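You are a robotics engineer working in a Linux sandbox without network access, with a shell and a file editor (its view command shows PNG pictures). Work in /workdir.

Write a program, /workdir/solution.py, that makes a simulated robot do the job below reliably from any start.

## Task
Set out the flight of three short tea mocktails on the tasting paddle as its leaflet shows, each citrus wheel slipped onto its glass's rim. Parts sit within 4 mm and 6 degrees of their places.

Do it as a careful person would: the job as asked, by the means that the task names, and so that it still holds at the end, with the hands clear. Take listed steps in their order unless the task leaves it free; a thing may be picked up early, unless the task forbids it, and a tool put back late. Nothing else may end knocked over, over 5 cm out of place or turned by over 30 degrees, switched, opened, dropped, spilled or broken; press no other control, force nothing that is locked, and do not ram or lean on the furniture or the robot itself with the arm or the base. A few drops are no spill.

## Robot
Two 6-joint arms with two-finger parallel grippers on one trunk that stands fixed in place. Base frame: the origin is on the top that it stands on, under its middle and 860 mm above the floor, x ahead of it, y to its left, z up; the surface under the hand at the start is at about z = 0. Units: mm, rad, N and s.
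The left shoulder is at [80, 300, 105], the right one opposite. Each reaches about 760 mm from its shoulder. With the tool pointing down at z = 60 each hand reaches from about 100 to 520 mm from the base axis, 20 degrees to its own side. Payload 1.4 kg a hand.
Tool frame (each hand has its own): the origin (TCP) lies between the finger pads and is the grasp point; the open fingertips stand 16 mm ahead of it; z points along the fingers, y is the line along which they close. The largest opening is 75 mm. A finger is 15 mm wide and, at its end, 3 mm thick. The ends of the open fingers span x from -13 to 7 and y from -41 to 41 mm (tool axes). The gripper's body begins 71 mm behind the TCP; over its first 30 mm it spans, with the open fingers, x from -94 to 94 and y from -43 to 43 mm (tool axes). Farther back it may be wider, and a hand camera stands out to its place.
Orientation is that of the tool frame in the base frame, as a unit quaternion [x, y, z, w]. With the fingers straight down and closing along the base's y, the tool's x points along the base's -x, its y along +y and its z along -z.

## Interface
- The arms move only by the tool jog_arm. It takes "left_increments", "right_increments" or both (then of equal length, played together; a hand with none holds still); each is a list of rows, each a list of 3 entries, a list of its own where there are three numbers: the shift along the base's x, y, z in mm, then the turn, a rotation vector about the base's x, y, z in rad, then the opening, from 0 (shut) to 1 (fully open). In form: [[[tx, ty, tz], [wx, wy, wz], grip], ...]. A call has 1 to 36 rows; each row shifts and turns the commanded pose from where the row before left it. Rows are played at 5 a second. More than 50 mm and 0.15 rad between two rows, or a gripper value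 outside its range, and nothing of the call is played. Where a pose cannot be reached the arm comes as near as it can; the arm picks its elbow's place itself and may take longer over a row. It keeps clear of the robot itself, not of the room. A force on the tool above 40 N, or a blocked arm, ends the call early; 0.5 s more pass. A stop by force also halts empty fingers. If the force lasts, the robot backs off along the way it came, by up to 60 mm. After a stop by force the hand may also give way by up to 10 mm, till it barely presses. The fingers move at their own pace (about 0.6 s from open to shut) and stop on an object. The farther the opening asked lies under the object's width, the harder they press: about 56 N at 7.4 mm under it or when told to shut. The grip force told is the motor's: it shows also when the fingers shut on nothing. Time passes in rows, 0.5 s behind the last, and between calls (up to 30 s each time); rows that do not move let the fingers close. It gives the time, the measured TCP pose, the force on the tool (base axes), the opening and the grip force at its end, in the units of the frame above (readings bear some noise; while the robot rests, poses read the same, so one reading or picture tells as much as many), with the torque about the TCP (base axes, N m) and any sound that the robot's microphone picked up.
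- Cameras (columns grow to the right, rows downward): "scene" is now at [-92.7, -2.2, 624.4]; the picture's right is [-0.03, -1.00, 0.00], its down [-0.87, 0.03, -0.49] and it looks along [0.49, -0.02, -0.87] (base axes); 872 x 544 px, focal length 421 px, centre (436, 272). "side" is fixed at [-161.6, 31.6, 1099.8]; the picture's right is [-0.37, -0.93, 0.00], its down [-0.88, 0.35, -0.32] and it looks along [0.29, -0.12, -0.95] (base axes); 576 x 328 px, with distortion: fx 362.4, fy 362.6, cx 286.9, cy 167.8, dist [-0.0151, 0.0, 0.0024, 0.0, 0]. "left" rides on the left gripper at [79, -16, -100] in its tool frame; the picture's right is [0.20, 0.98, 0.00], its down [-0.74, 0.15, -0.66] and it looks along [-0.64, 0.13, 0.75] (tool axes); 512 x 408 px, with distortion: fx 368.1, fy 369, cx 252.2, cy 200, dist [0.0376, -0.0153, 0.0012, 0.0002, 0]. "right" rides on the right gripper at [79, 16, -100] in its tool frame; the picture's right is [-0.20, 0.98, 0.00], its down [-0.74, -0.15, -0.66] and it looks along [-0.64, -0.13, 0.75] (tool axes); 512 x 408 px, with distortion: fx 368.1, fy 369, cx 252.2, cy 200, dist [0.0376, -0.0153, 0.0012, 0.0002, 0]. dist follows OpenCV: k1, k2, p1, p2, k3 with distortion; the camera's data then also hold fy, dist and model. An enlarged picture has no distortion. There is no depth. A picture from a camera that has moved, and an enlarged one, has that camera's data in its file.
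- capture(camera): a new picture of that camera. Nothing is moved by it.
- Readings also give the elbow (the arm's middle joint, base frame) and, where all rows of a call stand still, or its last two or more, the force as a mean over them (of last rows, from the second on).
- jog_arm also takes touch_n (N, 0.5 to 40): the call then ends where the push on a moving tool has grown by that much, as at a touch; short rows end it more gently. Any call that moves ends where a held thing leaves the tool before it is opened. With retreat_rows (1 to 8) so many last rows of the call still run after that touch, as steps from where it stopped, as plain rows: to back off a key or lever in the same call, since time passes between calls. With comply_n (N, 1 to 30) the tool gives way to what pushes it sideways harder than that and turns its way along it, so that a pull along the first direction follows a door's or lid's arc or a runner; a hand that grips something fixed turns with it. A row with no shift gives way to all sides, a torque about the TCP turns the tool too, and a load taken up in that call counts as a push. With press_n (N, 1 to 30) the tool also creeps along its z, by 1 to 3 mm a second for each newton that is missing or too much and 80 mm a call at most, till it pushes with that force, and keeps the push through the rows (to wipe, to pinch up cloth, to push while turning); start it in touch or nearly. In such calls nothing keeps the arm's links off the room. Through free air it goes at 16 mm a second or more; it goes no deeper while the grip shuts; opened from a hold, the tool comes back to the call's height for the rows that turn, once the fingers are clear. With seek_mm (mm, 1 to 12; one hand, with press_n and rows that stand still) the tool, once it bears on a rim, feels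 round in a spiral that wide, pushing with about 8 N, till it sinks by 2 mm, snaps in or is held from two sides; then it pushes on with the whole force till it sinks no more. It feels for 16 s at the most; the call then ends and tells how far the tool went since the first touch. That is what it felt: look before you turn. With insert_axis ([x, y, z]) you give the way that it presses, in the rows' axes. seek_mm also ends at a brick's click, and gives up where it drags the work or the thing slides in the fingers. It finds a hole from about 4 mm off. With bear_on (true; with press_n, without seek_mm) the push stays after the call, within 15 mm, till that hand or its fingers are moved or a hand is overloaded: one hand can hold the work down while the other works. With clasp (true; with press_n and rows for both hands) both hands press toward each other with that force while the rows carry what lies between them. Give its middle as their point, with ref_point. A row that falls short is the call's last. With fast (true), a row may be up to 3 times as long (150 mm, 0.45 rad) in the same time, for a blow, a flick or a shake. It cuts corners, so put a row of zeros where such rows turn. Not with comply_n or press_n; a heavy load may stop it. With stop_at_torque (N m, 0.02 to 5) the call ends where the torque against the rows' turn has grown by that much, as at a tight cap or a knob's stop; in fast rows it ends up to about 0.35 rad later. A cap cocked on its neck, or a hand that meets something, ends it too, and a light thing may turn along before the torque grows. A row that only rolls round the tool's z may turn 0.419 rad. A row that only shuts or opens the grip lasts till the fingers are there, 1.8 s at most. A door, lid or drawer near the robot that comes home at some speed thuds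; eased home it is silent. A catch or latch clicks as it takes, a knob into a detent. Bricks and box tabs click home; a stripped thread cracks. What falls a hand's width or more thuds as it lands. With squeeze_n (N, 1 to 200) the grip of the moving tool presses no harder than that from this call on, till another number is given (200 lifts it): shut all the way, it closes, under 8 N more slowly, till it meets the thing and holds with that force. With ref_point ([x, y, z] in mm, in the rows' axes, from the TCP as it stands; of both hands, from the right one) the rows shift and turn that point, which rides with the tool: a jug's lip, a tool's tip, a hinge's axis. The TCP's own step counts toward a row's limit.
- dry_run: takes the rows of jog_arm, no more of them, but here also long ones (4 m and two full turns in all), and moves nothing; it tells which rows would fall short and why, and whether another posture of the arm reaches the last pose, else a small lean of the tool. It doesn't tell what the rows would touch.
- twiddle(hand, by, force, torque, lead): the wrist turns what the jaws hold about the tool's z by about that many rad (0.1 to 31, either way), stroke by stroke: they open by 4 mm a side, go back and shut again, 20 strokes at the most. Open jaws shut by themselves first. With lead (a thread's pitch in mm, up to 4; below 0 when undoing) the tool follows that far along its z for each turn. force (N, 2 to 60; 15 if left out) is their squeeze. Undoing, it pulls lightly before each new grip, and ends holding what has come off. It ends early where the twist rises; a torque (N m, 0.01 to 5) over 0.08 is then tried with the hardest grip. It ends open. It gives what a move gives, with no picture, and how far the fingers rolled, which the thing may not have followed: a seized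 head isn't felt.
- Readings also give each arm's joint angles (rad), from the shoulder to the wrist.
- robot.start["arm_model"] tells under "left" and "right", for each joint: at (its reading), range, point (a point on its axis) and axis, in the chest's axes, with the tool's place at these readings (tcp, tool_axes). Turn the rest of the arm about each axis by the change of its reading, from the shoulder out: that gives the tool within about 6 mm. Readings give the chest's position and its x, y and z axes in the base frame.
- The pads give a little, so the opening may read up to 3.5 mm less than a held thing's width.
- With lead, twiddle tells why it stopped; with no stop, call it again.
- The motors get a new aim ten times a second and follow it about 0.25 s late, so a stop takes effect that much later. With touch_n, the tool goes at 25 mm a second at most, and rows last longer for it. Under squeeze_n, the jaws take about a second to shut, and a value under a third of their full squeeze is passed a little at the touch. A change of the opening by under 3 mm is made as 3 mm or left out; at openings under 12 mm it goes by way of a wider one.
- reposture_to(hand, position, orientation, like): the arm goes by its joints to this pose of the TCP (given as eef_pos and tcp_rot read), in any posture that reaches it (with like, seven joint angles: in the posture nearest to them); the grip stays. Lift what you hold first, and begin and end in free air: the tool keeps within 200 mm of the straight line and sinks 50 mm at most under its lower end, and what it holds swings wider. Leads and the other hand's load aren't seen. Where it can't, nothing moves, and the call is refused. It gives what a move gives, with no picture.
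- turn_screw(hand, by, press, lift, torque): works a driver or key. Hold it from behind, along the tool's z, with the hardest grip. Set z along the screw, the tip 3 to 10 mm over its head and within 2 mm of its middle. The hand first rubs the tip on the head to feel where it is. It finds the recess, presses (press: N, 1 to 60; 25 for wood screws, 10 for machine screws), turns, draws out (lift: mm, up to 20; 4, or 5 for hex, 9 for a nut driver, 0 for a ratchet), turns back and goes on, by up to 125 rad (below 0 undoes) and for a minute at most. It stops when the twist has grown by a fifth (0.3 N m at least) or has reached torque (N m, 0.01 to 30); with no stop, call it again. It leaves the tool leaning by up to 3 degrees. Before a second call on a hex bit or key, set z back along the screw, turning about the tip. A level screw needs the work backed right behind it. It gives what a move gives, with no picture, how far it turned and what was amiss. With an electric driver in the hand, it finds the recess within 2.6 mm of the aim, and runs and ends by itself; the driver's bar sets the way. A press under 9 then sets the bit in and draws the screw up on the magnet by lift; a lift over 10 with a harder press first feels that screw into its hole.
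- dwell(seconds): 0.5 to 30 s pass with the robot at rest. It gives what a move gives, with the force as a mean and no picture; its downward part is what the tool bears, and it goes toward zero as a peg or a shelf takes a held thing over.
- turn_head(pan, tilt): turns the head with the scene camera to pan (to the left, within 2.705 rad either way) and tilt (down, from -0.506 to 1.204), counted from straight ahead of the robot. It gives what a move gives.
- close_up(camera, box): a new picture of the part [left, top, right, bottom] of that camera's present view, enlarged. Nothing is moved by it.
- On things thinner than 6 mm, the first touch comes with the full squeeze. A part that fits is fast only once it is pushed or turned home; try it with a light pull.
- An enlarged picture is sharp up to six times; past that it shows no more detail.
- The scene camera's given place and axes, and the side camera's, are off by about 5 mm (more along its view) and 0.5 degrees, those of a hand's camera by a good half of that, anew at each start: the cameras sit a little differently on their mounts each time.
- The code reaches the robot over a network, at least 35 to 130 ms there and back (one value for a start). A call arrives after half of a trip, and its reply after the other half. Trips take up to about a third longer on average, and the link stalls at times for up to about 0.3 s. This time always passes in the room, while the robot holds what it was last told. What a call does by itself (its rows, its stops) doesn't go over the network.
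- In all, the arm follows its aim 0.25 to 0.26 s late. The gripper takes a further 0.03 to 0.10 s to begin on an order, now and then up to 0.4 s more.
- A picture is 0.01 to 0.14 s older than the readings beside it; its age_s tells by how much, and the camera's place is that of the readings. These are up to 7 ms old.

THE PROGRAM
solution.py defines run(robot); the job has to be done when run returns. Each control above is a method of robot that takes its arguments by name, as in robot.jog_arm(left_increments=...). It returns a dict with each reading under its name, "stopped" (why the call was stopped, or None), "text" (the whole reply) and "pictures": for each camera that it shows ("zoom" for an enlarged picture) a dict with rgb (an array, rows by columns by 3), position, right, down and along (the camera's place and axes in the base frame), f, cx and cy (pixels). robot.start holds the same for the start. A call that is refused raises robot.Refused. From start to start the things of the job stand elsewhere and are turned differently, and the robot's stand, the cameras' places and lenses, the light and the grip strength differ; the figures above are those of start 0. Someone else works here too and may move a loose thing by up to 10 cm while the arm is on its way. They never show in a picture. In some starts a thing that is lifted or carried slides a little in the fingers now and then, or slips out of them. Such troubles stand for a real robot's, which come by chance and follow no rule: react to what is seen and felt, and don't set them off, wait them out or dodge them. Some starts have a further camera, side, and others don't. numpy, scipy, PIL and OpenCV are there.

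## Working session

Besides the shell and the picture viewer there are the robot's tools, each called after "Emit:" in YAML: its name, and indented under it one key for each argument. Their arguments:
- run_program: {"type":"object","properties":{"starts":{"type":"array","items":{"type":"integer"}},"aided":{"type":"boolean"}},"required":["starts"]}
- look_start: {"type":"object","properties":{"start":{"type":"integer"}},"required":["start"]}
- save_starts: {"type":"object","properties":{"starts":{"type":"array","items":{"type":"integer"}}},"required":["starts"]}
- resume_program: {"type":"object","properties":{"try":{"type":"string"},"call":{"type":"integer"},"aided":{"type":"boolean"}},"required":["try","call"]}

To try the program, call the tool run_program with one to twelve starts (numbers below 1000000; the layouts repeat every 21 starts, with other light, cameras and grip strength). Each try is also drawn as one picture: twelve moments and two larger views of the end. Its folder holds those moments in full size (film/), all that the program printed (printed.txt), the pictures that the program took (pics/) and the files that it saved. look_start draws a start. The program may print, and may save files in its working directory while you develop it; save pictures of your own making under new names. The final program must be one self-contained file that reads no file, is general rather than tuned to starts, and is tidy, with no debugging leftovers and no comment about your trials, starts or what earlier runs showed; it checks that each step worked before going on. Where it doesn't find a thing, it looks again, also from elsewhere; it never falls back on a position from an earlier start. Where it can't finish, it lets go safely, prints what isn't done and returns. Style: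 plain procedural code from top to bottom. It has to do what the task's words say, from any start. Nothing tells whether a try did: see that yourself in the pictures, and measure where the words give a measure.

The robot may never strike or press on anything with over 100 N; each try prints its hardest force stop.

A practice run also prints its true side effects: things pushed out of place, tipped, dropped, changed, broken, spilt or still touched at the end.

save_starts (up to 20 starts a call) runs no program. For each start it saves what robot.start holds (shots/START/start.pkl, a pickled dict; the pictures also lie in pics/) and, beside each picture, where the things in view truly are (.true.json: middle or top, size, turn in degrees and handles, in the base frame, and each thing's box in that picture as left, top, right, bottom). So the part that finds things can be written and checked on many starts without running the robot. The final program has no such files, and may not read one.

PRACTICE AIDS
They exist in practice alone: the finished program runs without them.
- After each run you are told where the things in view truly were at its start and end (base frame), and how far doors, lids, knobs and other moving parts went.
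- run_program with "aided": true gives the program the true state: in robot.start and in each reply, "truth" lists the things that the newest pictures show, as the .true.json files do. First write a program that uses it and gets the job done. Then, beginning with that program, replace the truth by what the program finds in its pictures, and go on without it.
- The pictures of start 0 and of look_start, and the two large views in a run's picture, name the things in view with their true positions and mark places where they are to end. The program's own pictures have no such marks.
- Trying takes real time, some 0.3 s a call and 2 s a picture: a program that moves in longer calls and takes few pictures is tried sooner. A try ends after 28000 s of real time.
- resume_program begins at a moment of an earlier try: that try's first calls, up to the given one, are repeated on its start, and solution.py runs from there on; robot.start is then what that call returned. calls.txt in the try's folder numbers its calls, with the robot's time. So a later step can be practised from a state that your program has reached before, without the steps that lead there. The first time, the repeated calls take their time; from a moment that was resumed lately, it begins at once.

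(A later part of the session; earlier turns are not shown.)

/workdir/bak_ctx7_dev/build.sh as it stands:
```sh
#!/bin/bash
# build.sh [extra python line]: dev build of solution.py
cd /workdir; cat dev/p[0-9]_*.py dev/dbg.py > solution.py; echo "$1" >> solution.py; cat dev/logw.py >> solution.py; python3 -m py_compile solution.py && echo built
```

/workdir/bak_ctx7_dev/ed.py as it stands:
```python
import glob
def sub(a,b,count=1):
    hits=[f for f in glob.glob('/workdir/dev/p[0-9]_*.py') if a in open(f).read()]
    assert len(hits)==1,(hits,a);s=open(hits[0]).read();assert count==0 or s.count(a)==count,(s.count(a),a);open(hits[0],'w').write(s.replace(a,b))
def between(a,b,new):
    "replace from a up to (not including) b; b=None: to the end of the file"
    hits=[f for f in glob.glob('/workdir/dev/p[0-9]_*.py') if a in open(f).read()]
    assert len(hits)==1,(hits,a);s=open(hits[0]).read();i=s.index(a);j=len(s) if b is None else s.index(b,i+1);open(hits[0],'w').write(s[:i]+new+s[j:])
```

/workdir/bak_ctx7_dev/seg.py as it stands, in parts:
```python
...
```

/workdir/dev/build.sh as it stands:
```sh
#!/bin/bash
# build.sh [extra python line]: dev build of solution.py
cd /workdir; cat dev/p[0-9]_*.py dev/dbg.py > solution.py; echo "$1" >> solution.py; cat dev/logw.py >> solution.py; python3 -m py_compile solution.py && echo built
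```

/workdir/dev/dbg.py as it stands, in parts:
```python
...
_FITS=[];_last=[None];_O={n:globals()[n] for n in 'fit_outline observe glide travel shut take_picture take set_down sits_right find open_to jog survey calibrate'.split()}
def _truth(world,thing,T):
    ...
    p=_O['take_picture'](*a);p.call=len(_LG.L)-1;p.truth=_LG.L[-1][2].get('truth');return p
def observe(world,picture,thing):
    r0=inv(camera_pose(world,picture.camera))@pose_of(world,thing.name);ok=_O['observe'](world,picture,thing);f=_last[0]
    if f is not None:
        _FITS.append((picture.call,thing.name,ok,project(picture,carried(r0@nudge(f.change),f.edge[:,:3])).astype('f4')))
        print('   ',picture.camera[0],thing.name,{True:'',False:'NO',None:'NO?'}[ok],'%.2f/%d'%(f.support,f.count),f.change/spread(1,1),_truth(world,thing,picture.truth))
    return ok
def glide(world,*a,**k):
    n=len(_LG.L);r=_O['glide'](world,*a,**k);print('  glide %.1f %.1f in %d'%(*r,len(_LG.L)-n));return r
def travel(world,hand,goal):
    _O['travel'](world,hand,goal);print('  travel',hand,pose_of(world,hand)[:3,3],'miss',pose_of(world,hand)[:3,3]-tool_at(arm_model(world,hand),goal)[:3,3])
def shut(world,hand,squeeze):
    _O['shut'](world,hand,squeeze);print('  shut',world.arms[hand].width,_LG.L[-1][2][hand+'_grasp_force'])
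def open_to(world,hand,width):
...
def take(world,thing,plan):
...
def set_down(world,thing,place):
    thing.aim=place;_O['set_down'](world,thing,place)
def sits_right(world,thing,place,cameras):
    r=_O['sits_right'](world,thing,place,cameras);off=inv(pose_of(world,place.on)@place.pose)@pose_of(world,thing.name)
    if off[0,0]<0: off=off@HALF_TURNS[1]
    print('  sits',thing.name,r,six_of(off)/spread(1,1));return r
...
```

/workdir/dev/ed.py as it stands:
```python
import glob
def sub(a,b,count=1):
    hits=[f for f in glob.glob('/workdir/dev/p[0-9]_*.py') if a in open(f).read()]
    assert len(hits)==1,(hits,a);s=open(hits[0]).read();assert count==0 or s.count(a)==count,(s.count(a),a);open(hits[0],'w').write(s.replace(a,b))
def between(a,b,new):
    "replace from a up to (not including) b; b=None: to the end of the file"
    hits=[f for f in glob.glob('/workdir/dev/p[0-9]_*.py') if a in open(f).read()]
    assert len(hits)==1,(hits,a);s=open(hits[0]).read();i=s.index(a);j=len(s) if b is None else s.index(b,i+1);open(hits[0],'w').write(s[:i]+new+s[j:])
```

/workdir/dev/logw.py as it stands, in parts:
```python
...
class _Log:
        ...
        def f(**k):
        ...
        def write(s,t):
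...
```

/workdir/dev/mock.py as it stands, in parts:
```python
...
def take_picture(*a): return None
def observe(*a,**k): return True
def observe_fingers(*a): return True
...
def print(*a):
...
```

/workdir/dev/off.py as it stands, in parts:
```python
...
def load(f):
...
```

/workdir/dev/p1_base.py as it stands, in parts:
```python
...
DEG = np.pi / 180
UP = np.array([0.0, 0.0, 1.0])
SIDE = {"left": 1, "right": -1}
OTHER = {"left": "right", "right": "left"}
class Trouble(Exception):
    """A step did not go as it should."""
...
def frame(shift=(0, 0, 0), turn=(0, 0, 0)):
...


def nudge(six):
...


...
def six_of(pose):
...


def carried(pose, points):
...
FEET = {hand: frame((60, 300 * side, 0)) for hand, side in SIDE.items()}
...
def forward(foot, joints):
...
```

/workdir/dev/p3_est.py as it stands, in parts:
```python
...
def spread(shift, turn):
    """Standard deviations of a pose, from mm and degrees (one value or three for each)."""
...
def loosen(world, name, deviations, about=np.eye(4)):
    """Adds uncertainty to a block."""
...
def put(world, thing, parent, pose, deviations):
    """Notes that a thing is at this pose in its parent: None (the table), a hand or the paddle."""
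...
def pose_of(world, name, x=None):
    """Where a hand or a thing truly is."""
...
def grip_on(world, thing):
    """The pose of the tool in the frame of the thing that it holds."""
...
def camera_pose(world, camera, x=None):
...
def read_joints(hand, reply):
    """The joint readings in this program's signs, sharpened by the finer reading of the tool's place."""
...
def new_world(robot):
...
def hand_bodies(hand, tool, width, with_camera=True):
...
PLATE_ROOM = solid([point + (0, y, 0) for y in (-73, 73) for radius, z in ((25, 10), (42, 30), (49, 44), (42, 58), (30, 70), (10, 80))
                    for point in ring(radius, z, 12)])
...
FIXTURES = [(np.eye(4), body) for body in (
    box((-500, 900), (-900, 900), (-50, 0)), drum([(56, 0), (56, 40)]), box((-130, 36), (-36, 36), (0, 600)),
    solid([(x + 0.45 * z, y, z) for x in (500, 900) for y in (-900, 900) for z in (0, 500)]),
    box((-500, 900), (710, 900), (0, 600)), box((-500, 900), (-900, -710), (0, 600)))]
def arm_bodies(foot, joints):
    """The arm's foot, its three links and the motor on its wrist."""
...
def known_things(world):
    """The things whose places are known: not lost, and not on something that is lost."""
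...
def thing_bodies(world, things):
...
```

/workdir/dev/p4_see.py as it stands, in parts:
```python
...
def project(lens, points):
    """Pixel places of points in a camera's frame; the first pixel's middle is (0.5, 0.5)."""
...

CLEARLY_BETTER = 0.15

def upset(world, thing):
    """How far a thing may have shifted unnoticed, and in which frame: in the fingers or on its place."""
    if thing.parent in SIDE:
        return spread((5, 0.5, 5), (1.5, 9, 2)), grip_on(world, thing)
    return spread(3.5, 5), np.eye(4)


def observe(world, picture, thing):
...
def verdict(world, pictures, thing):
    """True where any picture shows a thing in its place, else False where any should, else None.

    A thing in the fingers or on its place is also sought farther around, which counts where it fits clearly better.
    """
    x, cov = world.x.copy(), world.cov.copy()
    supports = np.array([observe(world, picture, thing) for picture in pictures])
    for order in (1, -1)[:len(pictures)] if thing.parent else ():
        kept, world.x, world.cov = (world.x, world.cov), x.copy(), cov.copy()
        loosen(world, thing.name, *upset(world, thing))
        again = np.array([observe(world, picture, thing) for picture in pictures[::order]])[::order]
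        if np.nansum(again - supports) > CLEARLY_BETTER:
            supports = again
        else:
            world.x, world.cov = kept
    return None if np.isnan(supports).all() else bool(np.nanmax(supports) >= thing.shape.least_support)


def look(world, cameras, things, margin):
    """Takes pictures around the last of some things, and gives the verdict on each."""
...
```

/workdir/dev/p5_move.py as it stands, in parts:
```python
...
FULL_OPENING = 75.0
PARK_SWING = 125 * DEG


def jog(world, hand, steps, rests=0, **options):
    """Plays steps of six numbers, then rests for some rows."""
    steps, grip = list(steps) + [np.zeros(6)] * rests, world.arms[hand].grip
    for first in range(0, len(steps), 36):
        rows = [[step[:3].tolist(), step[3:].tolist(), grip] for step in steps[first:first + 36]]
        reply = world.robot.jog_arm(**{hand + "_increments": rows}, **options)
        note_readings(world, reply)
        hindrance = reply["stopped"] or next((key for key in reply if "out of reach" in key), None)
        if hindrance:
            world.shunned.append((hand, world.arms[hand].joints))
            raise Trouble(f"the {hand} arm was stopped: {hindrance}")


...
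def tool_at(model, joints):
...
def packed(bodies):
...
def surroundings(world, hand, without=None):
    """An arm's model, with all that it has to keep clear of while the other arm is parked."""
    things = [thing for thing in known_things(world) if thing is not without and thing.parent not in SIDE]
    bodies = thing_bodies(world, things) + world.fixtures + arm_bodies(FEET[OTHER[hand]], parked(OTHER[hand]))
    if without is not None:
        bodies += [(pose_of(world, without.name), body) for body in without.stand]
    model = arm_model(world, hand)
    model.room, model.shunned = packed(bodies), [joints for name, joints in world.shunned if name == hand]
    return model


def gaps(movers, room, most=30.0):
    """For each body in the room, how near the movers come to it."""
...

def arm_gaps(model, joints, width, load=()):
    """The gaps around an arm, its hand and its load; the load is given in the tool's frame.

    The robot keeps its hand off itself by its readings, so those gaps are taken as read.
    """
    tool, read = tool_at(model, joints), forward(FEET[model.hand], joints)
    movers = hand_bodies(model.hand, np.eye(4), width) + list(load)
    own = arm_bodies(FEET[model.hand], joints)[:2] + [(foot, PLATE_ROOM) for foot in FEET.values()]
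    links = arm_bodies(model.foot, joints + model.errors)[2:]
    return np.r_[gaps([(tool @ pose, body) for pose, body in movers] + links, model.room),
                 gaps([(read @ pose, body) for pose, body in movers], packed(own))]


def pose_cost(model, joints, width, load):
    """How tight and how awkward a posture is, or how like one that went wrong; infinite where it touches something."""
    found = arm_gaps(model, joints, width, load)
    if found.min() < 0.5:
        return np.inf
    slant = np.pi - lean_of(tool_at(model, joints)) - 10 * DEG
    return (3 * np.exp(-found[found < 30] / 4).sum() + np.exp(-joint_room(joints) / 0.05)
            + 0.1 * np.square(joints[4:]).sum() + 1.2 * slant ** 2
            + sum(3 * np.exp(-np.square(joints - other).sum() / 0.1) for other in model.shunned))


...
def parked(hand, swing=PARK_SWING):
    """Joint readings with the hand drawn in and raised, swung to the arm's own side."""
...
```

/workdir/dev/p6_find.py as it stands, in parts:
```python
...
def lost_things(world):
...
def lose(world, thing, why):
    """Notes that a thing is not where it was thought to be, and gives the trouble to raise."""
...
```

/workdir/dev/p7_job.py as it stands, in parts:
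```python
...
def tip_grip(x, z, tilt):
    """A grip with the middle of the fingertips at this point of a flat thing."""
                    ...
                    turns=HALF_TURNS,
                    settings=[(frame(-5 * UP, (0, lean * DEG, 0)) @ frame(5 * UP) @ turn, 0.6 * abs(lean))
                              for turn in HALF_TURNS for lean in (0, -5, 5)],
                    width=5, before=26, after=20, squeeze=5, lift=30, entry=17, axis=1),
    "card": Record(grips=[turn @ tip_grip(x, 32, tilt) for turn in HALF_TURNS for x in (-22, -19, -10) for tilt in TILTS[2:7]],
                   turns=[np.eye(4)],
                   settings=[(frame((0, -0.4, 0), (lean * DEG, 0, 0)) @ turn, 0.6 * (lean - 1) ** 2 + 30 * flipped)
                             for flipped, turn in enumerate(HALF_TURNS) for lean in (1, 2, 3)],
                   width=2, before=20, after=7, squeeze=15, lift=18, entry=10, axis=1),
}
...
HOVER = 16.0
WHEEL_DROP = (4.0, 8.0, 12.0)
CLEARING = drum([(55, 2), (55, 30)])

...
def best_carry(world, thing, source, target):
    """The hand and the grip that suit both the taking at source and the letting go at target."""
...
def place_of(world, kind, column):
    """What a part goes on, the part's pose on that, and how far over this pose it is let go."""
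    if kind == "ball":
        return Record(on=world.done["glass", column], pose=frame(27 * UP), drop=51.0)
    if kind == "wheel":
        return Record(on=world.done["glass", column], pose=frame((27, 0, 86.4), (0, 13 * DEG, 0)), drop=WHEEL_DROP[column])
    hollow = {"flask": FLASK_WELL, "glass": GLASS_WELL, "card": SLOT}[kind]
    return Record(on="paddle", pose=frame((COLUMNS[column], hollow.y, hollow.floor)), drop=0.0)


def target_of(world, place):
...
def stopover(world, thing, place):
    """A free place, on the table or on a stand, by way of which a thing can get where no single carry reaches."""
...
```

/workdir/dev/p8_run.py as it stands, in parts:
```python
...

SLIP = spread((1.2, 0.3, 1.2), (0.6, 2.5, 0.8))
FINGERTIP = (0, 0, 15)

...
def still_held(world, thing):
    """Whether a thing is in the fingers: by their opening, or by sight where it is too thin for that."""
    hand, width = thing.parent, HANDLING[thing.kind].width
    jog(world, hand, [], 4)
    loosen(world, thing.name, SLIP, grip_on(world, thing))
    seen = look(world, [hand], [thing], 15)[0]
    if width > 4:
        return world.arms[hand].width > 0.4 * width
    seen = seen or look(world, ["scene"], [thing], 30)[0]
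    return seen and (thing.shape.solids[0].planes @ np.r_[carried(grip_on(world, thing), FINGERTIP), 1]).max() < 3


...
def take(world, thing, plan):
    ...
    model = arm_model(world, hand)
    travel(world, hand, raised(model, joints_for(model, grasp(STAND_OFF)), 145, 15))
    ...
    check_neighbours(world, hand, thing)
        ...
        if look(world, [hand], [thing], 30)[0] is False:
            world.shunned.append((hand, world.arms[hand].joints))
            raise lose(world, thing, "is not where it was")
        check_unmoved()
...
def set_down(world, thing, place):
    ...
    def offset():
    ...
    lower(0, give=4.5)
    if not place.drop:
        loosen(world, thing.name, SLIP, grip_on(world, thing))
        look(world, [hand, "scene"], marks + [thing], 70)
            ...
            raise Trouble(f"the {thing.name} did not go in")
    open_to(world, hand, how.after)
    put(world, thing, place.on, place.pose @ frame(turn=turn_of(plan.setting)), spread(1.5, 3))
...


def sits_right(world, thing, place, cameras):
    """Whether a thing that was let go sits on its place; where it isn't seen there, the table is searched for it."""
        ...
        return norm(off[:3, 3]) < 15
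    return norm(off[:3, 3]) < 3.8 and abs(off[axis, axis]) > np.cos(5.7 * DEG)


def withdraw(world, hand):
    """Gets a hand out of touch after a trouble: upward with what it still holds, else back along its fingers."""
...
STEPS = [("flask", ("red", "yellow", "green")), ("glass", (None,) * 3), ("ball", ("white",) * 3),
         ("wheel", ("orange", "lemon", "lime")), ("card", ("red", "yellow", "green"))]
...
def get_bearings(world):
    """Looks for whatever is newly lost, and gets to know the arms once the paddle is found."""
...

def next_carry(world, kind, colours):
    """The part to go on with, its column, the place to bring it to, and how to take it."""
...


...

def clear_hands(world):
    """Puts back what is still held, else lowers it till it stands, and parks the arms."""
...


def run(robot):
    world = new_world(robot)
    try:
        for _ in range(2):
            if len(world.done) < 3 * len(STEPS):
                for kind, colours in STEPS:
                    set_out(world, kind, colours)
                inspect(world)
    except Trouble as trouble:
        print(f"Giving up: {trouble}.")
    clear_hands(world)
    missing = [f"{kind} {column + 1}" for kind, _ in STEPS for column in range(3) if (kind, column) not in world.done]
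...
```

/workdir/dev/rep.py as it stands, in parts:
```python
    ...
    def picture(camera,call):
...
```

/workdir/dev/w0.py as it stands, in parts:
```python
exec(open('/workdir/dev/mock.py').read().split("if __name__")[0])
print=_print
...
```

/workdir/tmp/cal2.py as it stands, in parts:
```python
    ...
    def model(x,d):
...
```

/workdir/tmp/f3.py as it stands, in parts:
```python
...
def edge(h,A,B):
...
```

```bash
cd /workdir && cat > tmp/b2.py <<'E'
import sys,glob,pickle,re,numpy as np
for d in sorted(glob.glob('/workdir/runs/%s*'%sys.argv[1]),key=lambda d:int(d.split('start')[1])):
    L=pickle.load(open(d+'/log.pkl','rb'));txt=open(d+'/log.txt').read()
    for a,nm in re.findall(r'\[(\d+)\]\s+release (\w+) wheel',txt):
        a=int(a);o=[]
        plan=re.findall(r'== %s wheel \d (\w)\w+ \S+ tilt (\d+)'%nm,txt[:txt.index('[%d]'%a)])[-1]
        for i in range(a-22,a+1):
            n,k,r=L[i]
            if n!='jog_arm': continue
            T=r['truth'];w=[t for t in T if t['name']==nm+' '+t['name'].split(' ',1)[1] and 'wheel' in t['name']][0]
            g=min([t for t in T if t['name'].endswith('glass')],key=lambda g:np.linalg.norm(np.subtract(g['centre'],w['centre'])));z=w['centre'][2]
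            if z<124: o.append('%d:%+.0f%s'%(z-100,np.linalg.norm(np.subtract(w['centre'],g['centre'])[:2])-27.9-(z-102)*np.tan(np.radians(w['tilt'])),'!'*int(g['tilt'])))
        print(d[-2:],nm[:3],*plan,'t%d'%w['tilt'],' '.join(o))
E
python3 tmp/b2.py 022
```

```text
t0 ora r 10 t13 23:+2 22:+1 19:+1 16:+1 14:+1 13:+2 13:+1 9:+2! 9:+2 8:+1 4:+2! 4:+1! 3:+1 3:+1 1:+0!
t0 lem r 0 t12 21:+1 19:+2 17:+1 16:+0 14:+1 12:+1 10:+0 8:+1 7:+1 7:+0 6:+0
t0 lim r 10 t13 22:-0 19:+1 18:+0 16:-0 14:+0 13:+1 11:+0 9:-0
t2 ora r 10 t12 23:+3 23:+2 23:+2 23:-0 21:+0 20:-1 17:-0 15:+0 12:+1 10:+1! 9:+1 7:+1! 6:+0 3:+1! 3:+1 2:+0
t2 lem r 0 t13 23:-1 20:+1 20:-0 18:+0 16:+1 15:+0 12:+1 11:+1 10:+0 9:+1 6:+1
t2 lim r 10 t13 22:+0 22:-1 20:-0 18:-1 17:-0 14:+0 13:-0 11:-1
t3 ora r 10 t13 22:-0 21:-1 20:-1 17:-0 16:-1 15:-1 13:-0 10:+0 9:-0 8:-0 6:-1 5:-1 3:-0
t3 lem r 0 t13 23:+0 21:+1 20:+0 18:+0 17:-0 15:+0 12:-0 12:-0 10:+0 8:+1 7:+0 5:+0
t3 lim r 10 t11 22:+1 20:+1 19:+1 17:+0 15:+1 14:+1 12:+0 10:+1
t4 ora r 24 t17 23:-1 22:-1 20:-0 17:+1 18:-1 18:-2 15:+0 13:-0 12:+0 10:+1 8:+0 6:+1 6:-0 5:+0
t4 lem r 10 t14 22:-1 20:-0 18:-1 17:-1 15:-1 14:-1 11:+0 11:-1 8:-0 7:-1
t4 lim r 0 t12 23:+1 22:-0 18:+2 18:+1 16:+1 15:+0 13:+1 13:-0 11:+1
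t5 ora r 17 t15 22:+0 22:-1 21:-1 20:-1 17:+0 18:-1 15:-0 13:+0 12:-0 11:-0 10:+0 9:-1 7:-0 6:+0 5:-1 1:+1 1:+0
t5 lem r 10 t15 23:+1 22:-1 20:+1 19:-0 18:-1 16:+1 15:-0 13:+0 12:+0 11:-0 9:+0 7:-0 7:-0
t5 lim r 0 t13 22:-1 20:+0 18:+0 16:+1 15:+0 13:+1 12:-0 11:-1
t6 ora r 10 t12 23:+1 19:+2 18:+1 16:+0 14:+1 11:+0! 8:+1! 7:+1! 5:+1! 4:+1! 3:+1
t6 lem r 0 t13 23:+0 23:+0 21:+1 20:+0 16:+0 14:+0 14:+0 12:+1 12:-0 9:+1 8:+1 6:+0
t6 lim r 0 t13 23:-1 21:-0 20:-1 18:-0 16:+0 15:-1 13:-0 11:+0
t6 lim r 0 t15 23:-1 22:-1 19:-0 18:-1 16:-1 14:-0 13:-1 11:-0
t7 ora r 17 t14 23:+1 21:+1 19:+1 19:+1 23:-1 20:+1 20:-0 20:-0 18:-1 15:+1 14:+0 13:+0 10:+1 7:+2 7:+1 4:+2 4:+1 0:+1! 0:+2
t7 lem r 0 t12 23:+1 22:+1 20:+1 19:+1 16:+0 15:+0 14:+1 12:+0 10:+0 9:+1 6:+0
t7 lim r 0 t14 23:+2 23:+1 21:+2 20:+1 19:+1 16:+1 14:+1! 12:+2! 12:+1 10:+0 9:+0
t8 ora r 0 t11 22:+2 19:+1 18:+0 16:+1 13:+1! 12:+0 11:+1 11:-0 9:-0 6:+0 4:+1 3:-0 3:-0
t8 lem r 10 t12 23:-1!!!!!!! 22:-3!!!!!!! 19:-2!!!!!! 17:-1!!!!!! 17:-2!!!!!! 15:-3!!!!!! 12:-1!!!!!! 12:-3!!!!!! 9:-2!!!!!! 8:-3!!!!!!
t8 lim r 10 t12 23:+1 22:+1 19:+2 19:+0 17:+1 15:+0 12:+1 12:-0 11:+0 10:+0
t9 ora r 10 t17 23:-1 23:-1 23:-2 21:-1 20:-1 17:+0 16:+0 14:-0 12:+0 10:-0 9:+0 8:+1 6:+0 4:+1 3:-0
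t9 lem r 10 t12 23:+1 21:+1 19:+2 18:+1 15:+2 14:+1 12:+0 9:+1 8:+1 6:+0
t9 lim r 10 t10 23:+3 22:+2 20:+1 18:+1! 18:+1 16:+1 15:+0 12:+1 10:+1
10 ora r 10 t11 22:+1 20:+2 18:+1 17:+1 14:+1 12:+1 11:+0 10:+1 8:+1 6:+0 5:+1 3:-0 2:+0
10 lem r 0 t12 22:+1 20:+2 20:+0 19:-1 16:+0 15:-1 14:-0 12:-0 11:+0 8:-0 7:+0 5:+0
10 lim r 10 t15 23:-2 21:-2 20:-2 17:-1 16:-2 14:-1 13:-2 11:-1
```

```bash
cd /workdir && PYTHONPATH=dev python3 - <<'E'
from ed import *
between('CLEARLY_BETTER = 0.15','def observe(world','''def allow_slip(world, thing, shift=(1.2, 0.3, 1.2), turn=(0.6, 2.5, 0.8)):
    """Allows for a held thing having slid by about so much, along and about the tool's axes."""
    loosen(world, thing.name, spread(shift, turn if thing.kind != "ball" else 0), grip_on(world, thing))


''')
sub('''        loosen(world, thing.name, *upset(world, thing))
''','''        if thing.parent in SIDE:
            allow_slip(world, thing, (5, 0.5, 5), (1.5, 9, 2))
        else:
            loosen(world, thing.name, spread((3.5, 3.5, 2), (5, 5, 5 * (len(thing.shape.turns) > 1))))
''')
sub('if np.nansum(again - supports) > CLEARLY_BETTER:','if np.nansum(again) > np.nansum(supports) + 0.1 + 0.05 * len(pictures):')
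sub('SLIP = spread((1.2, 0.3, 1.2), (0.6, 2.5, 0.8))\n','')
sub('''    jog(world, hand, [], 4)
    loosen(world, thing.name, SLIP, grip_on(world, thing))''','''    jog(world, hand, [], 4)
    allow_slip(world, thing)''')
sub('''    loosen(world, thing.name, SLIP, grip_on(world, thing))
    for attempt''','''    allow_slip(world, thing)
    for attempt''')
between('    if not place.drop:\n','    open_to(world, hand, how.after)','''    allow_slip(world, thing)
    look(world, [hand, "scene"], marks + [thing], 70)
    if place.on and (offset()[2] > 3 + place.drop / 3 or norm(offset()[:2]) > 4):
        raise shun(world, hand, f"the {thing.name} did not go in")
''')
# shunning
sub('''            world.shunned.append((hand, world.arms[hand].joints))
            raise Trouble(f"the {hand} arm was stopped: {hindrance}")''','''            raise shun(world, hand, f"the {hand} arm was stopped: {hindrance}")''')
sub('''def jog(world, hand, steps''','''def shun(world, hand, why):
    """Notes that something went wrong in an arm's present posture, and gives the trouble to raise."""
    world.shunned.append((hand, world.arms[hand].joints))
    return Trouble(why)


def jog(world, hand, steps''')
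sub('''            world.shunned.append((hand, world.arms[hand].joints))
            raise lose(world, thing, "is not where it was")''','''            raise shun(world, hand, lose(world, thing, "is not where it was"))''')
sub('''            world.shunned.append((hand, world.arms[hand].joints))
            raise Trouble(f"the fingers were held up on their way to the {thing.name}")''','''            raise shun(world, hand, f"the fingers were held up on their way to the {thing.name}")''')
# wheels and cards
sub('WHEEL_DROP = (4.0, 8.0, 12.0)\n','')
sub('drop=WHEEL_DROP[column]','drop=11.0')
sub('''settings=[(frame(-5 * UP, (0, lean * DEG, 0)) @ frame(5 * UP) @ turn, 0.6 * abs(lean))
                              for turn in HALF_TURNS for lean in (0, -5, 5)],''','''settings=[(frame((-0.9, 0, -11), (0, lean * DEG, 0)) @ frame(11 * UP) @ turn, 0.6 * abs(lean - 1))
                              for turn in HALF_TURNS for lean in (1, -4, 5)],''')
sub('tip_grip(x, 32, tilt)','tip_grip(x, 33.5, tilt)')
sub('''0.6 * (lean - 1) ** 2 + 30 * flipped)
                             for flipped, turn in enumerate(HALF_TURNS) for lean in (1, 2, 3)],
                   width=2, before=20, after=7,''','''1.2 * lean ** 2 + 40 * flipped)
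                             for flipped, turn in enumerate(HALF_TURNS) for lean in (0, 1, 2, 3)],
                   width=2, before=20, after=6,''')
sub('''    things = [thing for thing in known_things(world) if thing is not without and thing.parent not in SIDE]
''','''    things = [thing for thing in known_things(world)
              if thing is not without and thing.parent not in SIDE and not (thing.kind == "ball" and thing.parent)]
''')
sub('''    return norm(off[:3, 3]) < 3.8 and abs(off[axis, axis]) > np.cos(5.7 * DEG)''','''    return max(norm(off[:2, 3]), off[2, 3]) < 3.8 and abs(off[axis, axis]) > np.cos(slant * DEG)''')
sub('def sits_right(world, thing, place, cameras):','def sits_right(world, thing, place, cameras, slant=5.7):')
between('def next_carry(world','def clear_hands','''def open_columns(world, kind):
    """The columns that lack a part of this kind and are ready for it."""
    return [column for column in range(3) if (kind, column) not in world.done
            and (kind not in ("ball", "wheel") or ("glass", column) in world.done)]


def candidates(world, kind, colours):
    """The parts at hand for each open column; one that is held or sits badly comes before all others."""
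    waiting = [thing for thing in known_things(world) if thing.kind == kind and thing.name not in world.done.values()]
    begun = {thing.column: [thing] for thing in waiting if thing.parent and thing.column in open_columns(world, kind)}
    return begun or {column: [thing for thing in waiting if thing.colour == colours[column]]
                     for column in open_columns(world, kind) if any(thing.colour == colours[column] for thing in waiting)}


def next_carry(world, kind, choices):
    """The part to go on with, its column, the place to bring it to, and how to take it."""
    middle = np.mean([pose_of(world, thing.name)[:3, 3] for things in choices.values() for thing in things], 0)
    places = {column: place_of(world, kind, column) for column in choices}
    for column in sorted(places, key=lambda column: -norm(target_of(world, places[column])[:3, 3] - middle)):
        if choices[column][0].parent in SIDE:
            return choices[column][0], column, places[column], None
        plans = [best_carry(world, thing, pose_of(world, thing.name), target_of(world, places[column])) for thing in choices[column]]
        best = np.argmin([plan.cost for plan in plans])
        if plans[best].cost < np.inf:
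            return choices[column][best], column, places[column], plans[best]
    column = world.random.choice(list(places))
    thing = choices[column][world.random.integers(len(choices[column]))]
    return thing, column, *stopover(world, thing, places[column])


def bring(world, kind, choices, attempt):
    """Carries one part to its place, or to a stopover, and checks how it sits there."""
    thing, thing.column, place, plan = next_carry(world, kind, choices)
    if plan:
        take(world, thing, plan)
    hand, thing.place = thing.parent, place
    set_down(world, thing, place)
    if place.on and sits_right(world, thing, place, [hand, "scene"], 4.5 if kind == "card" and attempt < 6 else 5.7):
        world.done[kind, thing.column] = thing.name
        if kind in ("flask", "glass"):
            put(world, thing, place.on, place.pose, spread((0.4, 0.4, 0.1), 0.1))
    elif place.on:
        print(f"The {thing.name} does not sit right; setting it again.")


def set_out(world, kind, colours):
    """One step of the leaflet: brings the three parts of a kind to their places, trying again after any trouble."""
    searches = 0
    for attempt in range(20):
        if not open_columns(world, kind) or searches == 3:
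            break
        try:
            get_bearings(world)
            choices = candidates(world, kind, colours)
            if choices and not world.things["paddle"].lost:
                bring(world, kind, choices, attempt)
            else:
                searches += 1
                print("Not found: " + ", ".join(thing.name for thing in lost_things(world)) + ".")
                for thing in lost_things(world):
                    thing.sought = searches == 3
        except Trouble as trouble:
            print(f"Trying again: {trouble}.")
            for hand in SIDE:
                with suppress(Trouble):
                    withdraw(world, hand)
    if open_columns(world, kind):
        clear_hands(world)


def inspect(world):
    """Looks at every part once more with the hands clear, and strikes off those that no longer sit right."""
    clear_hands(world)
    for key, name in list(world.done.items()):
        with suppress(Trouble):
            if not sits_right(world, world.things[name], world.things[name].place, ["scene"]):
                print(f"The {name} no longer sits right.")
                del world.done[key]


''')
between('def run(robot):',None,'''def run(robot):
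    world = new_world(robot)
    for steps in (STEPS[:3], STEPS, STEPS):
        if any(open_columns(world, kind) for kind, _ in steps):
            for kind, colours in steps:
                set_out(world, kind, colours)
            inspect(world)
    clear_hands(world)
    missing = [f"{kind} {column + 1}" for kind, _ in STEPS for column in range(3) if (kind, column) not in world.done]
    print("Not done, counted from the paddle's far end: " + ", ".join(missing) if missing else "The flight is set out.")
''')
E
sed -i 's/^def sits_right(world,thing,place,cameras):/def sits_right(world,thing,place,*a):/; s/_O\[.sits_right.\](world,thing,place,cameras)/_O["sits_right"](world,thing,place,*a)/' dev/dbg.py
python3 - <<'E'
s=open('/workdir/dev/dbg.py').read()
s=s.replace("ok=_O['observe'](world,picture,thing);f=_last[0]\n    if f is not None:","sup=_O['observe'](world,picture,thing);f=_last[0];ok=None if np.isnan(sup) else bool(sup>=thing.shape.least_support)\n    _NTH[0]+=1\n    if f is not None and (_NTH[0]<=_NTH[1] or _DEPTH[0]<2):")
s=s.replace("picture.truth))\n    return ok","picture.truth))\n    return sup\n_NTH=[0,0];_O['verdict']=verdict\ndef verdict(world,pictures,thing):\n    _NTH[:]=0,len(pictures);x=None;r=_O['verdict'](world,pictures,thing)\n    if thing.parent and not np.array_equal(_NTH[2:] or 0,0): pass\n    return r")
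open('/workdir/dev/dbg.py','w').write(s)
E
sed -n 1,40p dev/dbg.py | cut -c1-220
```

```text
# ---- dev hooks
np.set_printoptions(suppress=True,linewidth=220,precision=1)
_MID={'paddle':(30,0,9),'flask':(0,0,48.5),'glass':(0,0,45),'card':(0,0,20)};TIME_LIMIT=2600
_FITS=[];_last=[None];_O={n:globals()[n] for n in 'fit_outline observe glide travel shut take_picture take set_down sits_right find open_to jog survey calibrate'.split()}
def _truth(world,thing,T):
    c=carried(pose_of(world,thing.name),_MID.get(thing.kind,(0,0,0)))
    T=[t for t in T or [] if t['name'].split()[-1]==thing.kind and (thing.kind not in('flask','wheel','card') or t['name'].startswith(thing.colour))]
    if not T: return ''
    t=min(T,key=lambda t:norm(c-t['centre']));return 'err %s tilt %s/%.1f'%(c-t['centre'],t['tilt'],lean_of(pose_of(world,thing.name))/DEG)
def fit_outline(*a):
    _last[0]=_O['fit_outline'](*a);return _last[0]
def take_picture(*a):
    p=_O['take_picture'](*a);p.call=len(_LG.L)-1;p.truth=_LG.L[-1][2].get('truth');return p
def observe(world,picture,thing):
    r0=inv(camera_pose(world,picture.camera))@pose_of(world,thing.name);sup=_O['observe'](world,picture,thing);f=_last[0];ok=None if np.isnan(sup) else bool(sup>=thing.shape.least_support)
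    _NTH[0]+=1
    if f is not None and (_NTH[0]<=_NTH[1] or _DEPTH[0]<2):
        _FITS.append((picture.call,thing.name,ok,project(picture,carried(r0@nudge(f.change),f.edge[:,:3])).astype('f4')))
        print('   ',picture.camera[0],thing.name,{True:'',False:'NO',None:'NO?'}[ok],'%.2f/%d'%(f.support,f.count),f.change/spread(1,1),_truth(world,thing,picture.truth))
    return sup
_NTH=[0,0];_O['verdict']=verdict
def verdict(world,pictures,thing):
    _NTH[:]=0,len(pictures);x=None;r=_O['verdict'](world,pictures,thing)
    if thing.parent and not np.array_equal(_NTH[2:] or 0,0): pass
    return r
def glide(world,*a,**k):
    n=len(_LG.L);r=_O['glide'](world,*a,**k);print('  glide %.1f %.1f in %d'%(*r,len(_LG.L)-n));return r
def travel(world,hand,goal):
    _O['travel'](world,hand,goal);print('  travel',hand,pose_of(world,hand)[:3,3],'miss',pose_of(world,hand)[:3,3]-tool_at(arm_model(world,hand),goal)[:3,3])
def shut(world,hand,squeeze):
    _O['shut'](world,hand,squeeze);print('  shut',world.arms[hand].width,_LG.L[-1][2][hand+'_grasp_force'])
def open_to(world,hand,width):
    for t in held_by(world,hand):
        if getattr(t,'aim',None): print('  release',t.name,six_of(inv(target_of(world,t.aim))@pose_of(world,t.name))[:3],'grip',carried(grip_on(world,t),FINGERTIP))
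    _O['open_to'](world,hand,width)
def take(world,thing,plan):
    print('==',thing.name,thing.column,plan.hand,round(plan.cost,1),'tilt',round(np.arccos(-(plan.turn @ plan.grip)[2, 2]) / DEG),'t',_LG.L[-1][2].get('t'));_O['take'](world,thing,plan)
def set_down(world,thing,place):
    thing.aim=place;_O['set_down'](world,thing,place)
```

```bash
cd /workdir && python3 - <<'E'
s=open('/workdir/dev/dbg.py').read()
a=s.index('def observe(');b=s.index('def glide(')
s=s[:a]+'''_V=Record(n=0,x=None,sup=[]);_O['verdict']=verdict
def observe(world,picture,thing):
    r0=inv(camera_pose(world,picture.camera))@pose_of(world,thing.name);sup=_O['observe'](world,picture,thing);f=_last[0];ok=None if np.isnan(sup) else bool(sup>=thing.shape.least_support)
    _V.sup.append(sup)
    if len(_V.sup)<=_V.n:
        _V.x=world.x.copy()
        if f is not None:
            _FITS.append((picture.call,thing.name,ok,project(picture,carried(r0@nudge(f.change),f.edge[:,:3])).astype('f4')))
            print('   ',picture.camera[0],thing.name,{True:'',False:'NO',None:'NO?'}[ok],'%.2f/%d'%(f.support,f.count),f.change/spread(1,1),_truth(world,thing,picture.truth))
    return sup
def verdict(world,pictures,thing):
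    _V.n=len(pictures);_V.sup=[];r=_O['verdict'](world,pictures,thing)
    if not np.array_equal(world.x,_V.x): print('    WIDE',thing.name,r,' '.join('%.2f'%v for v in _V.sup),(world.x-_V.x)[world.blocks[thing.name]]/spread(1,1),_truth(world,thing,pictures[-1].truth))
    return r
'''+s[b:]
s=s.replace("print('  release',t.name,six_of(inv(target_of(world,t.aim))@pose_of(world,t.name))[:3]","print('  release',t.name,six_of(inv(target_of(world,t.aim))@pose_of(world,t.name))/spread(1,1)")
open('/workdir/dev/dbg.py','w').write(s)
m=open('/workdir/dev/mock.py').read()
m=m.replace("def observe(*a,**k): return True","def verdict(*a,**k): return True")
open('/workdir/dev/mock.py','w').write(m)
E
export OMP_NUM_THREADS=1 OPENBLAS_NUM_THREADS=1
dev/build.sh ""
(nohup sh -c "python3 dev/mock.py 8 0 1 2 3 4 5 6 7 9 > tmp/m1.txt; python3 dev/d3.py 0 1 2 3 4 5 > tmp/d1.txt" >tmp/e1.txt 2>&1 &); (nohup sh -c "python3 dev/mock.py 14 13 10 11 12 15 16 17 18 19 > tmp/m2.txt; python3 dev/d3.py 6 7 8 9 10 11 > tmp/d2.txt" >tmp/e2.txt 2>&1 &)
grep -n "Trying again" runs/022_start7/log.txt runs/022_start6/log.txt | cut -c1-220
```

```text
built
runs/022_start7/log.txt:205:[253] Trying again: the left arm was stopped: left hand out of reach, approached as far as the arm can.
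runs/022_start7/log.txt:215:[274] Trying again: the left arm was stopped: left hand out of reach, approached as far as the arm can.
runs/022_start7/log.txt:254:[347] Trying again: the red flask did not go in.
runs/022_start7/log.txt:290:[403] Trying again: the glass 7 is not where it was.
runs/022_start6/log.txt:338:[497] Trying again: no clear way for the left arm.
```

```bash
cd /workdir && export OMP_NUM_THREADS=1 OPENBLAS_NUM_THREADS=1; python3 dev/seg.py 022_start7 225 300 | grep -v "^\[[0-9]*\] [slr] " | head -20; python3 dev/seg.py 022_start6 470 520 | grep -v "^\[[0-9]*\] [slr] " | head -20; cat > tmp/h1.py <<'E'
exec(open('/workdir/dev/off.py').read())
L=pickle.load(open('/workdir/runs/022_start7/log.pkl','rb'))
for i in (253,274):
    r=L[i][2];q=read_joints('left',r);o=read_joints('right',r);print(i,r['left_eef_pos'],q,o,[ (k,r[k]) for k in r if 'reach' in k])
    tool=forward(FEET['left'],q);mov=hand_bodies('left',tool,r['left_width'])+arm_bodies(FEET['left'],q)[2:]
    obs=arm_bodies(FEET['right'],o)+[(f,PLATE_ROOM) for f in FEET.values()]+FIXTURES[1:3]
    G=np.array([gaps([m],packed(obs),80.) for m in mov]);print(G.min(0),G.argmin(0))
E
python3 tmp/h1.py
```

```text
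[230] glide 1.0 1.3 in 11
r red flask 0.53/81 [0.1 0 0.2 -0.1 -0.4 -0.] err [-10.2 -1.4 0.7] tilt 0/0.5
s red flask 0.55/57 [1.8 0.7 0 0.2 -0.5 -0.] err [-8.9 -0.9 0.8] tilt 0/0.0
[232] release red flask [0.6 0.3 1.3] grip [-1.9 0.2 26.4]
[242] glide -1.0 0.6 in 9
[242] survey ['red flask']
[243] travel right [-92.7 -499.8 224.1] miss [-0.7 0.2 -0.4]
s red flask 0.49/107 [-0.4 -0.2 0 0 0 -0.] err [-8.4 -1.2 -0.5] tilt 0/0.0
[248] find red flask [155.6 -227.2]
[250] == red flask 0 left 1.2 tilt 27 t 314.3
[253] Trying again: the left arm was stopped: left hand out of reach, approached as far as the arm can.
[253] == red flask 0 left 1.6 tilt 27 t 331.4
[255] travel left [159.3 -192.9 140.4] miss [1.6 0 -4.6]
l red flask 0.56/64 [2.8 -2.6 4.8 -0.7 0.4 0.3] err [-6.3 -1.5 -0.5] tilt 0/0.0
s red flask 0.48/67 [-2. 0 0 0 0 0.5] err [-8.2 -1.5 -0.5] tilt 0/0.0
[258] travel left [161.2 -205.9 90.1] miss [0.2 2.1 4.9]
l red flask 0.42/99 [-0.2 -0.2 0 -0.1 0.3 0.1] err [-8.2 -1.4 -0.5] tilt 0/0.0
[267] glide -0.4 0.6 in 8
l red flask 0.52/107 [-2.9 -0.9 0.6 -0.2 0.1 -0.8] err [-8.4 -1.4 -0.5] tilt 0/0.0
[274] Trying again: the left arm was stopped: left hand out of reach, approached as far as the arm can.
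[484] glide -0.4 0.9 in 17
[484] release ball 15 [-0.6 -0.6 7.6] grip [1.2 0.2 -8.6]
[494] glide -0.3 0.2 in 9
l ball 15 0.48/33 [-1. -0.3 -0.6 0 0.1 -0.] err [-3. -1.6 -1.] tilt 27/22.0
s ball 15 0.43/40 [0.3 0.1 -0.5 0.2 -0.1 -0.] err [-2.8 -2. -1.3] tilt 27/22.0
[496] sits ball 15 True [-0.1 -0.3 -1.3 5.9 -21.4 29.6]
[496] == ball 14 1 left 20.8 tilt 5 t None
[497] Trying again: no clear way for the left arm.
[504] glide 0.1 0.4 in 7
[504] == ball 14 1 left 20.9 tilt 5 t 676.8
[506] travel left [40.6 177.4 147.3] miss [-0.2 3.7 2.3]
l ball 14 0.52/40 [-0.7 0.7 1.4 -0.1 0.1 0.] err [-0.3 1.1 0.] tilt 0/0.0
[509] travel left [33.8 159.4 69.9] miss [-0.7 -1.7 1.5]
l ball 14 0.84/40 [0.7 0.3 1.5 0 0.1 -0.1] err [0.8 1.6 0.] tilt 0/0.0
[517] glide -0.1 0.3 in 7
l ball 14 0.87/40 [0.6 0.4 0.4 0.1 0.1 0.] err [1.7 1.7 0.] tilt 0/0.0
253 [156.2, -198.0, 156.1] [-1.41  0.71  0.77  1.17 -0.19 -0.32] [-2.17 -0.19  1.58  1.33  0.   -0.  ] [('left hand out of reach, approached as far as the arm can', 'row 31 (row 31: the arm would meet the other arm; short by 18.0 mm and 0.035 rad)')]
[58.6   3.69 12.   80.   80.   80.   80.   80.   23.22] [ 0 12 12  0  0  0  0  0 10]
274 [156.0, -242.5, 61.0] [-1.37  0.85  0.92  0.87  0.2   0.44] [-2.17 -0.2   1.58  1.33  0.   -0.  ] [('left hand out of reach, approached as far as the arm can', 'row 1 (row 1: the arm would meet the other arm; short by 4.0 mm and 0.0 rad)')]
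[12.47  7.57 42.11 80.   80.   80.   16.3  80.   34.91] [ 2  2 12  0  0  0  0  0 10]
```

```bash
cd /workdir && PYTHONPATH=dev python3 - <<'E'
from ed import *
between('def arm_gaps(','def pose_cost','''def arm_gaps(model, joints, width, load=()):
    """The gaps around an arm, its hand and its load; the load is given in the tool's frame.

    The robot keeps clear of itself by its readings, so those gaps are taken as read.
    """
    movers = hand_bodies(model.hand, np.eye(4), width) + list(load)
    links, read_links = arm_bodies(model.foot, joints + model.errors), arm_bodies(FEET[model.hand], joints)
    hand, read_hand = [[(tool @ pose, body) for pose, body in movers]
                       for tool in (tool_at(model, joints), forward(FEET[model.hand], joints))]
    return np.r_[gaps(hand + links[2:], model.room),
                 gaps(read_hand, packed(read_links[:2] + [(foot, PLATE_ROOM) for foot in FEET.values()])),
                 gaps(read_hand + read_links[2:], model.other_arm, 30 + ARMS_APART) - ARMS_APART]


''')
sub('''    bodies = thing_bodies(world, things) + world.fixtures + arm_bodies(FEET[OTHER[hand]], parked(OTHER[hand]))
''','''    other_arm = arm_bodies(FEET[OTHER[hand]], parked(OTHER[hand]))
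    bodies = thing_bodies(world, things) + world.fixtures + other_arm
''')
sub('''    model.room, model.shunned = packed(bodies), [joints for name, joints in world.shunned if name == hand]
''','''    model.room, model.other_arm = packed(bodies), packed(other_arm)
    model.shunned = [joints for name, joints in world.shunned if name == hand]
''')
sub('PARK_SWING = 125 * DEG\n','PARK_SWING = 125 * DEG\nARMS_APART = 9.0\n')
E
sleep 420; cat tmp/m1.txt tmp/m2.txt tmp/e1.txt tmp/e2.txt
```

```text
8 f0R10/0 f1R10/0 f2R10/0 g2L34/2 g1L20/1 g0L10/0 b2R5/20 b1L5/20 b0R13/22 w0R0/3 w1R0/2 w2R10/3 c0R27/15l1 c1R27/15l1 c2R41/10l0 45s 665
0 f0L0/1 f1R10/0 f2R10/0 g2L20/1 g1L10/1 g0L10/0 b2L5/20 b1L5/20 b0L5/20 w0R10/3 w1R0/3 w2R0/3 c0L41/10l0 c2R34/9l0 c1R27/14l1 49s 665
1 f0R10/0 f1R10/0 f2R10/0 g2R0/1 (12s) g1L20/1 g0L10/0 b2R5/20 b1L5/20 b0L10/20 w0R0/2 w1R0/2 w2R10/3 c2R34/11l0 c0L41/9l0 c1R27/15l1 54s 667
2 f0R15/2 f1R10/0 f2R15/1 g2L20/1 g1L10/0 g0L10/0 b2R5/20 b1L5/20 b0L10/20 w0R10/3 w1R0/2 w2R10/3 c0L41/10l0 c1R27/14l1 c2R41/9l0 48s 665
3 f0R10/0 f1R10/0 f2R10/0 g2R10/1 g1L20/1 g0L10/0 b2R5/20 b1L5/20 b0L10/20 w0R0/3 w1R10/3 w2R10/3 c0L41/9l0 c2R34/10l0 c1R27/15l1 42s 664
4 f0L10/0 f1R27/1 f2R10/0 g2L10/0 g1L10/0 g0L10/0 b2L5/20 b1L5/20 b0L5/20 w0R24/4 w1R10/2 w2R0/2 c2L20/18l1 c0L34/11l0 c1R27/14l1 40s 663
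5 f0R15/5 f1R10/0 f2R10/0 g2L10/0 g1L10/0 g0L0/1 b2L5/20 b1L5/20 b0L37/24 w0R10/3 w1R0/2 w2R10/3 c0L41/10l0 c2R41/9l0 c1R27/14l1 46s 663
6 f0L20/1 f1R10/0 f2R10/0 g2R10/0 g1L10/0 g0L10/0 b2L5/20 b1L35/23 b0L35/23 w0R10/3 w1R0/3 w2R10/3 c0L41/10l0 c2R34/9l0 c1R27/14l1 40s 665
7 f1R20/0 f2R10/0 f0R15/1 RELAY f0L10/0 g2L10/0 g1L10/1 g0L10/0 b2L5/20 b0L5/20 b1R5/20 w0R17/3 w1R0/2 w2R0/3 c2L20/18l1 c0L41/10l0 c1R27/14l1 50s 717
14 f2R10/0 f1R10/0 f0R10/0 g0L41/3 g1L27/1 g2L10/0 b0R5/20 b1R40/22 b2L20/20 w1R24/3 w0R20/4 w2R10/3 RELAY w2R31/5 c0R10/21l1 c1R10/58l1F c2L41/49l0F 59s 720
13 f0R20/0 f1R10/0 f2R15/1 g2L20/1 g1L10/0 g0L10/0 b2R5/20 b1L5/20 b0L20/21 w0R0/3 w1R0/3 w2R10/3 c0L41/10l0 c2R34/9l0 c1R27/14l1 48s 667
10 f0R10/0 f1R10/0 f2R10/0 g2R20/0 g1L20/1 g0L10/0 b2R5/20 b1L10/20 b0L10/20 w0R0/3 w1R10/3 w2R10/3 c0L41/9l0 c2R34/10l0 c1R27/15l1 43s 665
11 f0L34/2 f1L15/2 f2R10/0 g2L10/0 g1L10/0 g0L10/1 b2L5/20 b1L5/20 b0L25/20 w0R24/4 w1L24/2 w2R0/3 c0L41/11l0 c2R41/9l0 c1R27/14l1 40s 673
12 f0R20/0 f1R10/0 f2R10/0 g2R20/0 g1L10/0 g0L10/0 b2R5/20 b1L10/20 b0L20/20 w0R10/3 w1R0/3 w2R10/3 c2R34/10l0 c0L41/9l0 c1R27/14l1 45s 662
15 f0L20/1 f1R20/0 f2R10/0 g2L10/0 g1L20/1 g0L10/1 b2L5/20 b1L5/20 b0L5/20 w0R24/4 w1L24/2 w2R0/3 c0L41/11l0 c2R41/10l0 c1R27/14l1 39s 673
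16 f0R10/0 f1R10/0 f2R10/0 g2R34/2 g1L20/1 g0L0/2 b2R5/20 b1L5/20 b0L10/20 w0R0/3 w1R0/3 w2R10/3 c0L41/9l0 c2R34/10l0 c1R27/15l1 43s 663
17 f0R20/0 f1R10/0 f2R10/0 g2R10/0 g1L10/0 g0L10/0 b2L5/20 b1L10/20 b0L20/20 w0R10/3 w1R0/3 w2R10/3 c0L41/10l0 c2R34/9l0 c1R27/14l1 45s 661
18 f0R41/3 f1R20/1 f2L10/1 g2L10/0 g1L10/0 g0L10/0 b2L5/20 b1L5/20 b0L20/21 w0R24/4 w1L24/2 w2R0/2 c2L20/17l1 c0L41/10l0 c1R34/16l1 45s 668
```

```bash
cd /workdir && ls shots/14/pics tmp/*.png | head -40; grep -n "card" runs/022_start0/log.txt | sed -n 1,12p | cut -c1-120; ls runs/00[1-3]*/pics | head -30
```

```text
tmp/a.png
tmp/b.png
tmp/b0.png
tmp/b6.png
tmp/m0.png
tmp/m1.png
tmp/m2.png
tmp/m3.png
tmp/m4.png
tmp/rz_flask.png
tmp/rz_glass.png
tmp/w_101.png
tmp/w_132.png
tmp/w_145.png
tmp/w_148.png
tmp/w_153.png
tmp/w_163.png
tmp/w_174.png
tmp/w_204.png
tmp/w_216.png
tmp/w_227.png
tmp/w_239.png
tmp/w_246.png
tmp/w_272.png
tmp/w_285.png
tmp/w_289.png
tmp/w_298.png
tmp/w_310.png
tmp/w_341.png
tmp/w_351.png
tmp/w_356.png
tmp/w_359.png
tmp/w_367.png
tmp/w_379.png
tmp/w_408.png
tmp/w_419.png
tmp/w_429.png
tmp/w_441.png
tmp/w_448.png
tmp/w_475.png
20:    s red card  0.49/56 [ 0.5 -2.8 -0.2 -0.   0.  -0.5] err [-0.8  0.4 -0. ] tilt 0/0.0
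21:[9]   find red card [459.2  15.4]
22:    s yellow card  0.39/56 [ 1.6 -0.8 -0.1 -0.   0.   1.6] err [ 2.   0.6 -0. ] tilt 0/0.0
23:[9]   find yellow card [461.  -60.4]
24:    s green card  0.43/65 [ 1.9 -1.2 -0.1 -0.   0.  -2.2] err [ 0.9  1.2 -0. ] tilt 0/0.0
25:[9]   find green card [460.9  92.2]
223:    l green card  0.32/47 [ 0.3 -0.4 -0.1 -0.  -0.   1.1] err [-1.9 -0.3  0. ] tilt 0/0.0
224:    s green card  0.51/65 [-0.  -0.3 -0.  -0.   0.  -0.3] err [-2.2 -0.   0. ] tilt 0/0.0
553:[853] == red card 0 left 9.8 tilt 41 t None
558:    l yellow card NO 0.19/55 [-0.3  0.1  0.  -0.  -0.   1.2] err [ 0.3  0.4 -0. ] tilt 0/0.0
559:    s yellow card  0.37/51 [ 0.2  0.1  0.  -0.   0.   0.6] err [ 0.3  0.1 -0. ] tilt 0/0.0
560:    s green card  0.48/65 [-0.  -0.2 -0.  -0.   0.  -0.2] err [-1.8  0.3  0. ] tilt 0/0.0
runs/002_start0/pics:
000_left.json
000_left.png
000_right.json
000_right.png
000_scene.json
000_scene.png
000_side.json
000_side.png
002_scene.json
002_scene.png
003_zoom.json
003_zoom.png
004_zoom.json
004_zoom.png
005_zoom.json
005_zoom.png
006_zoom.json
006_zoom.png
007_zoom.json
007_zoom.png

runs/003_start14/pics:
000_left.json
000_left.png
000_right.json
000_right.png
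000_scene.json
000_scene.png
000_side.json
```

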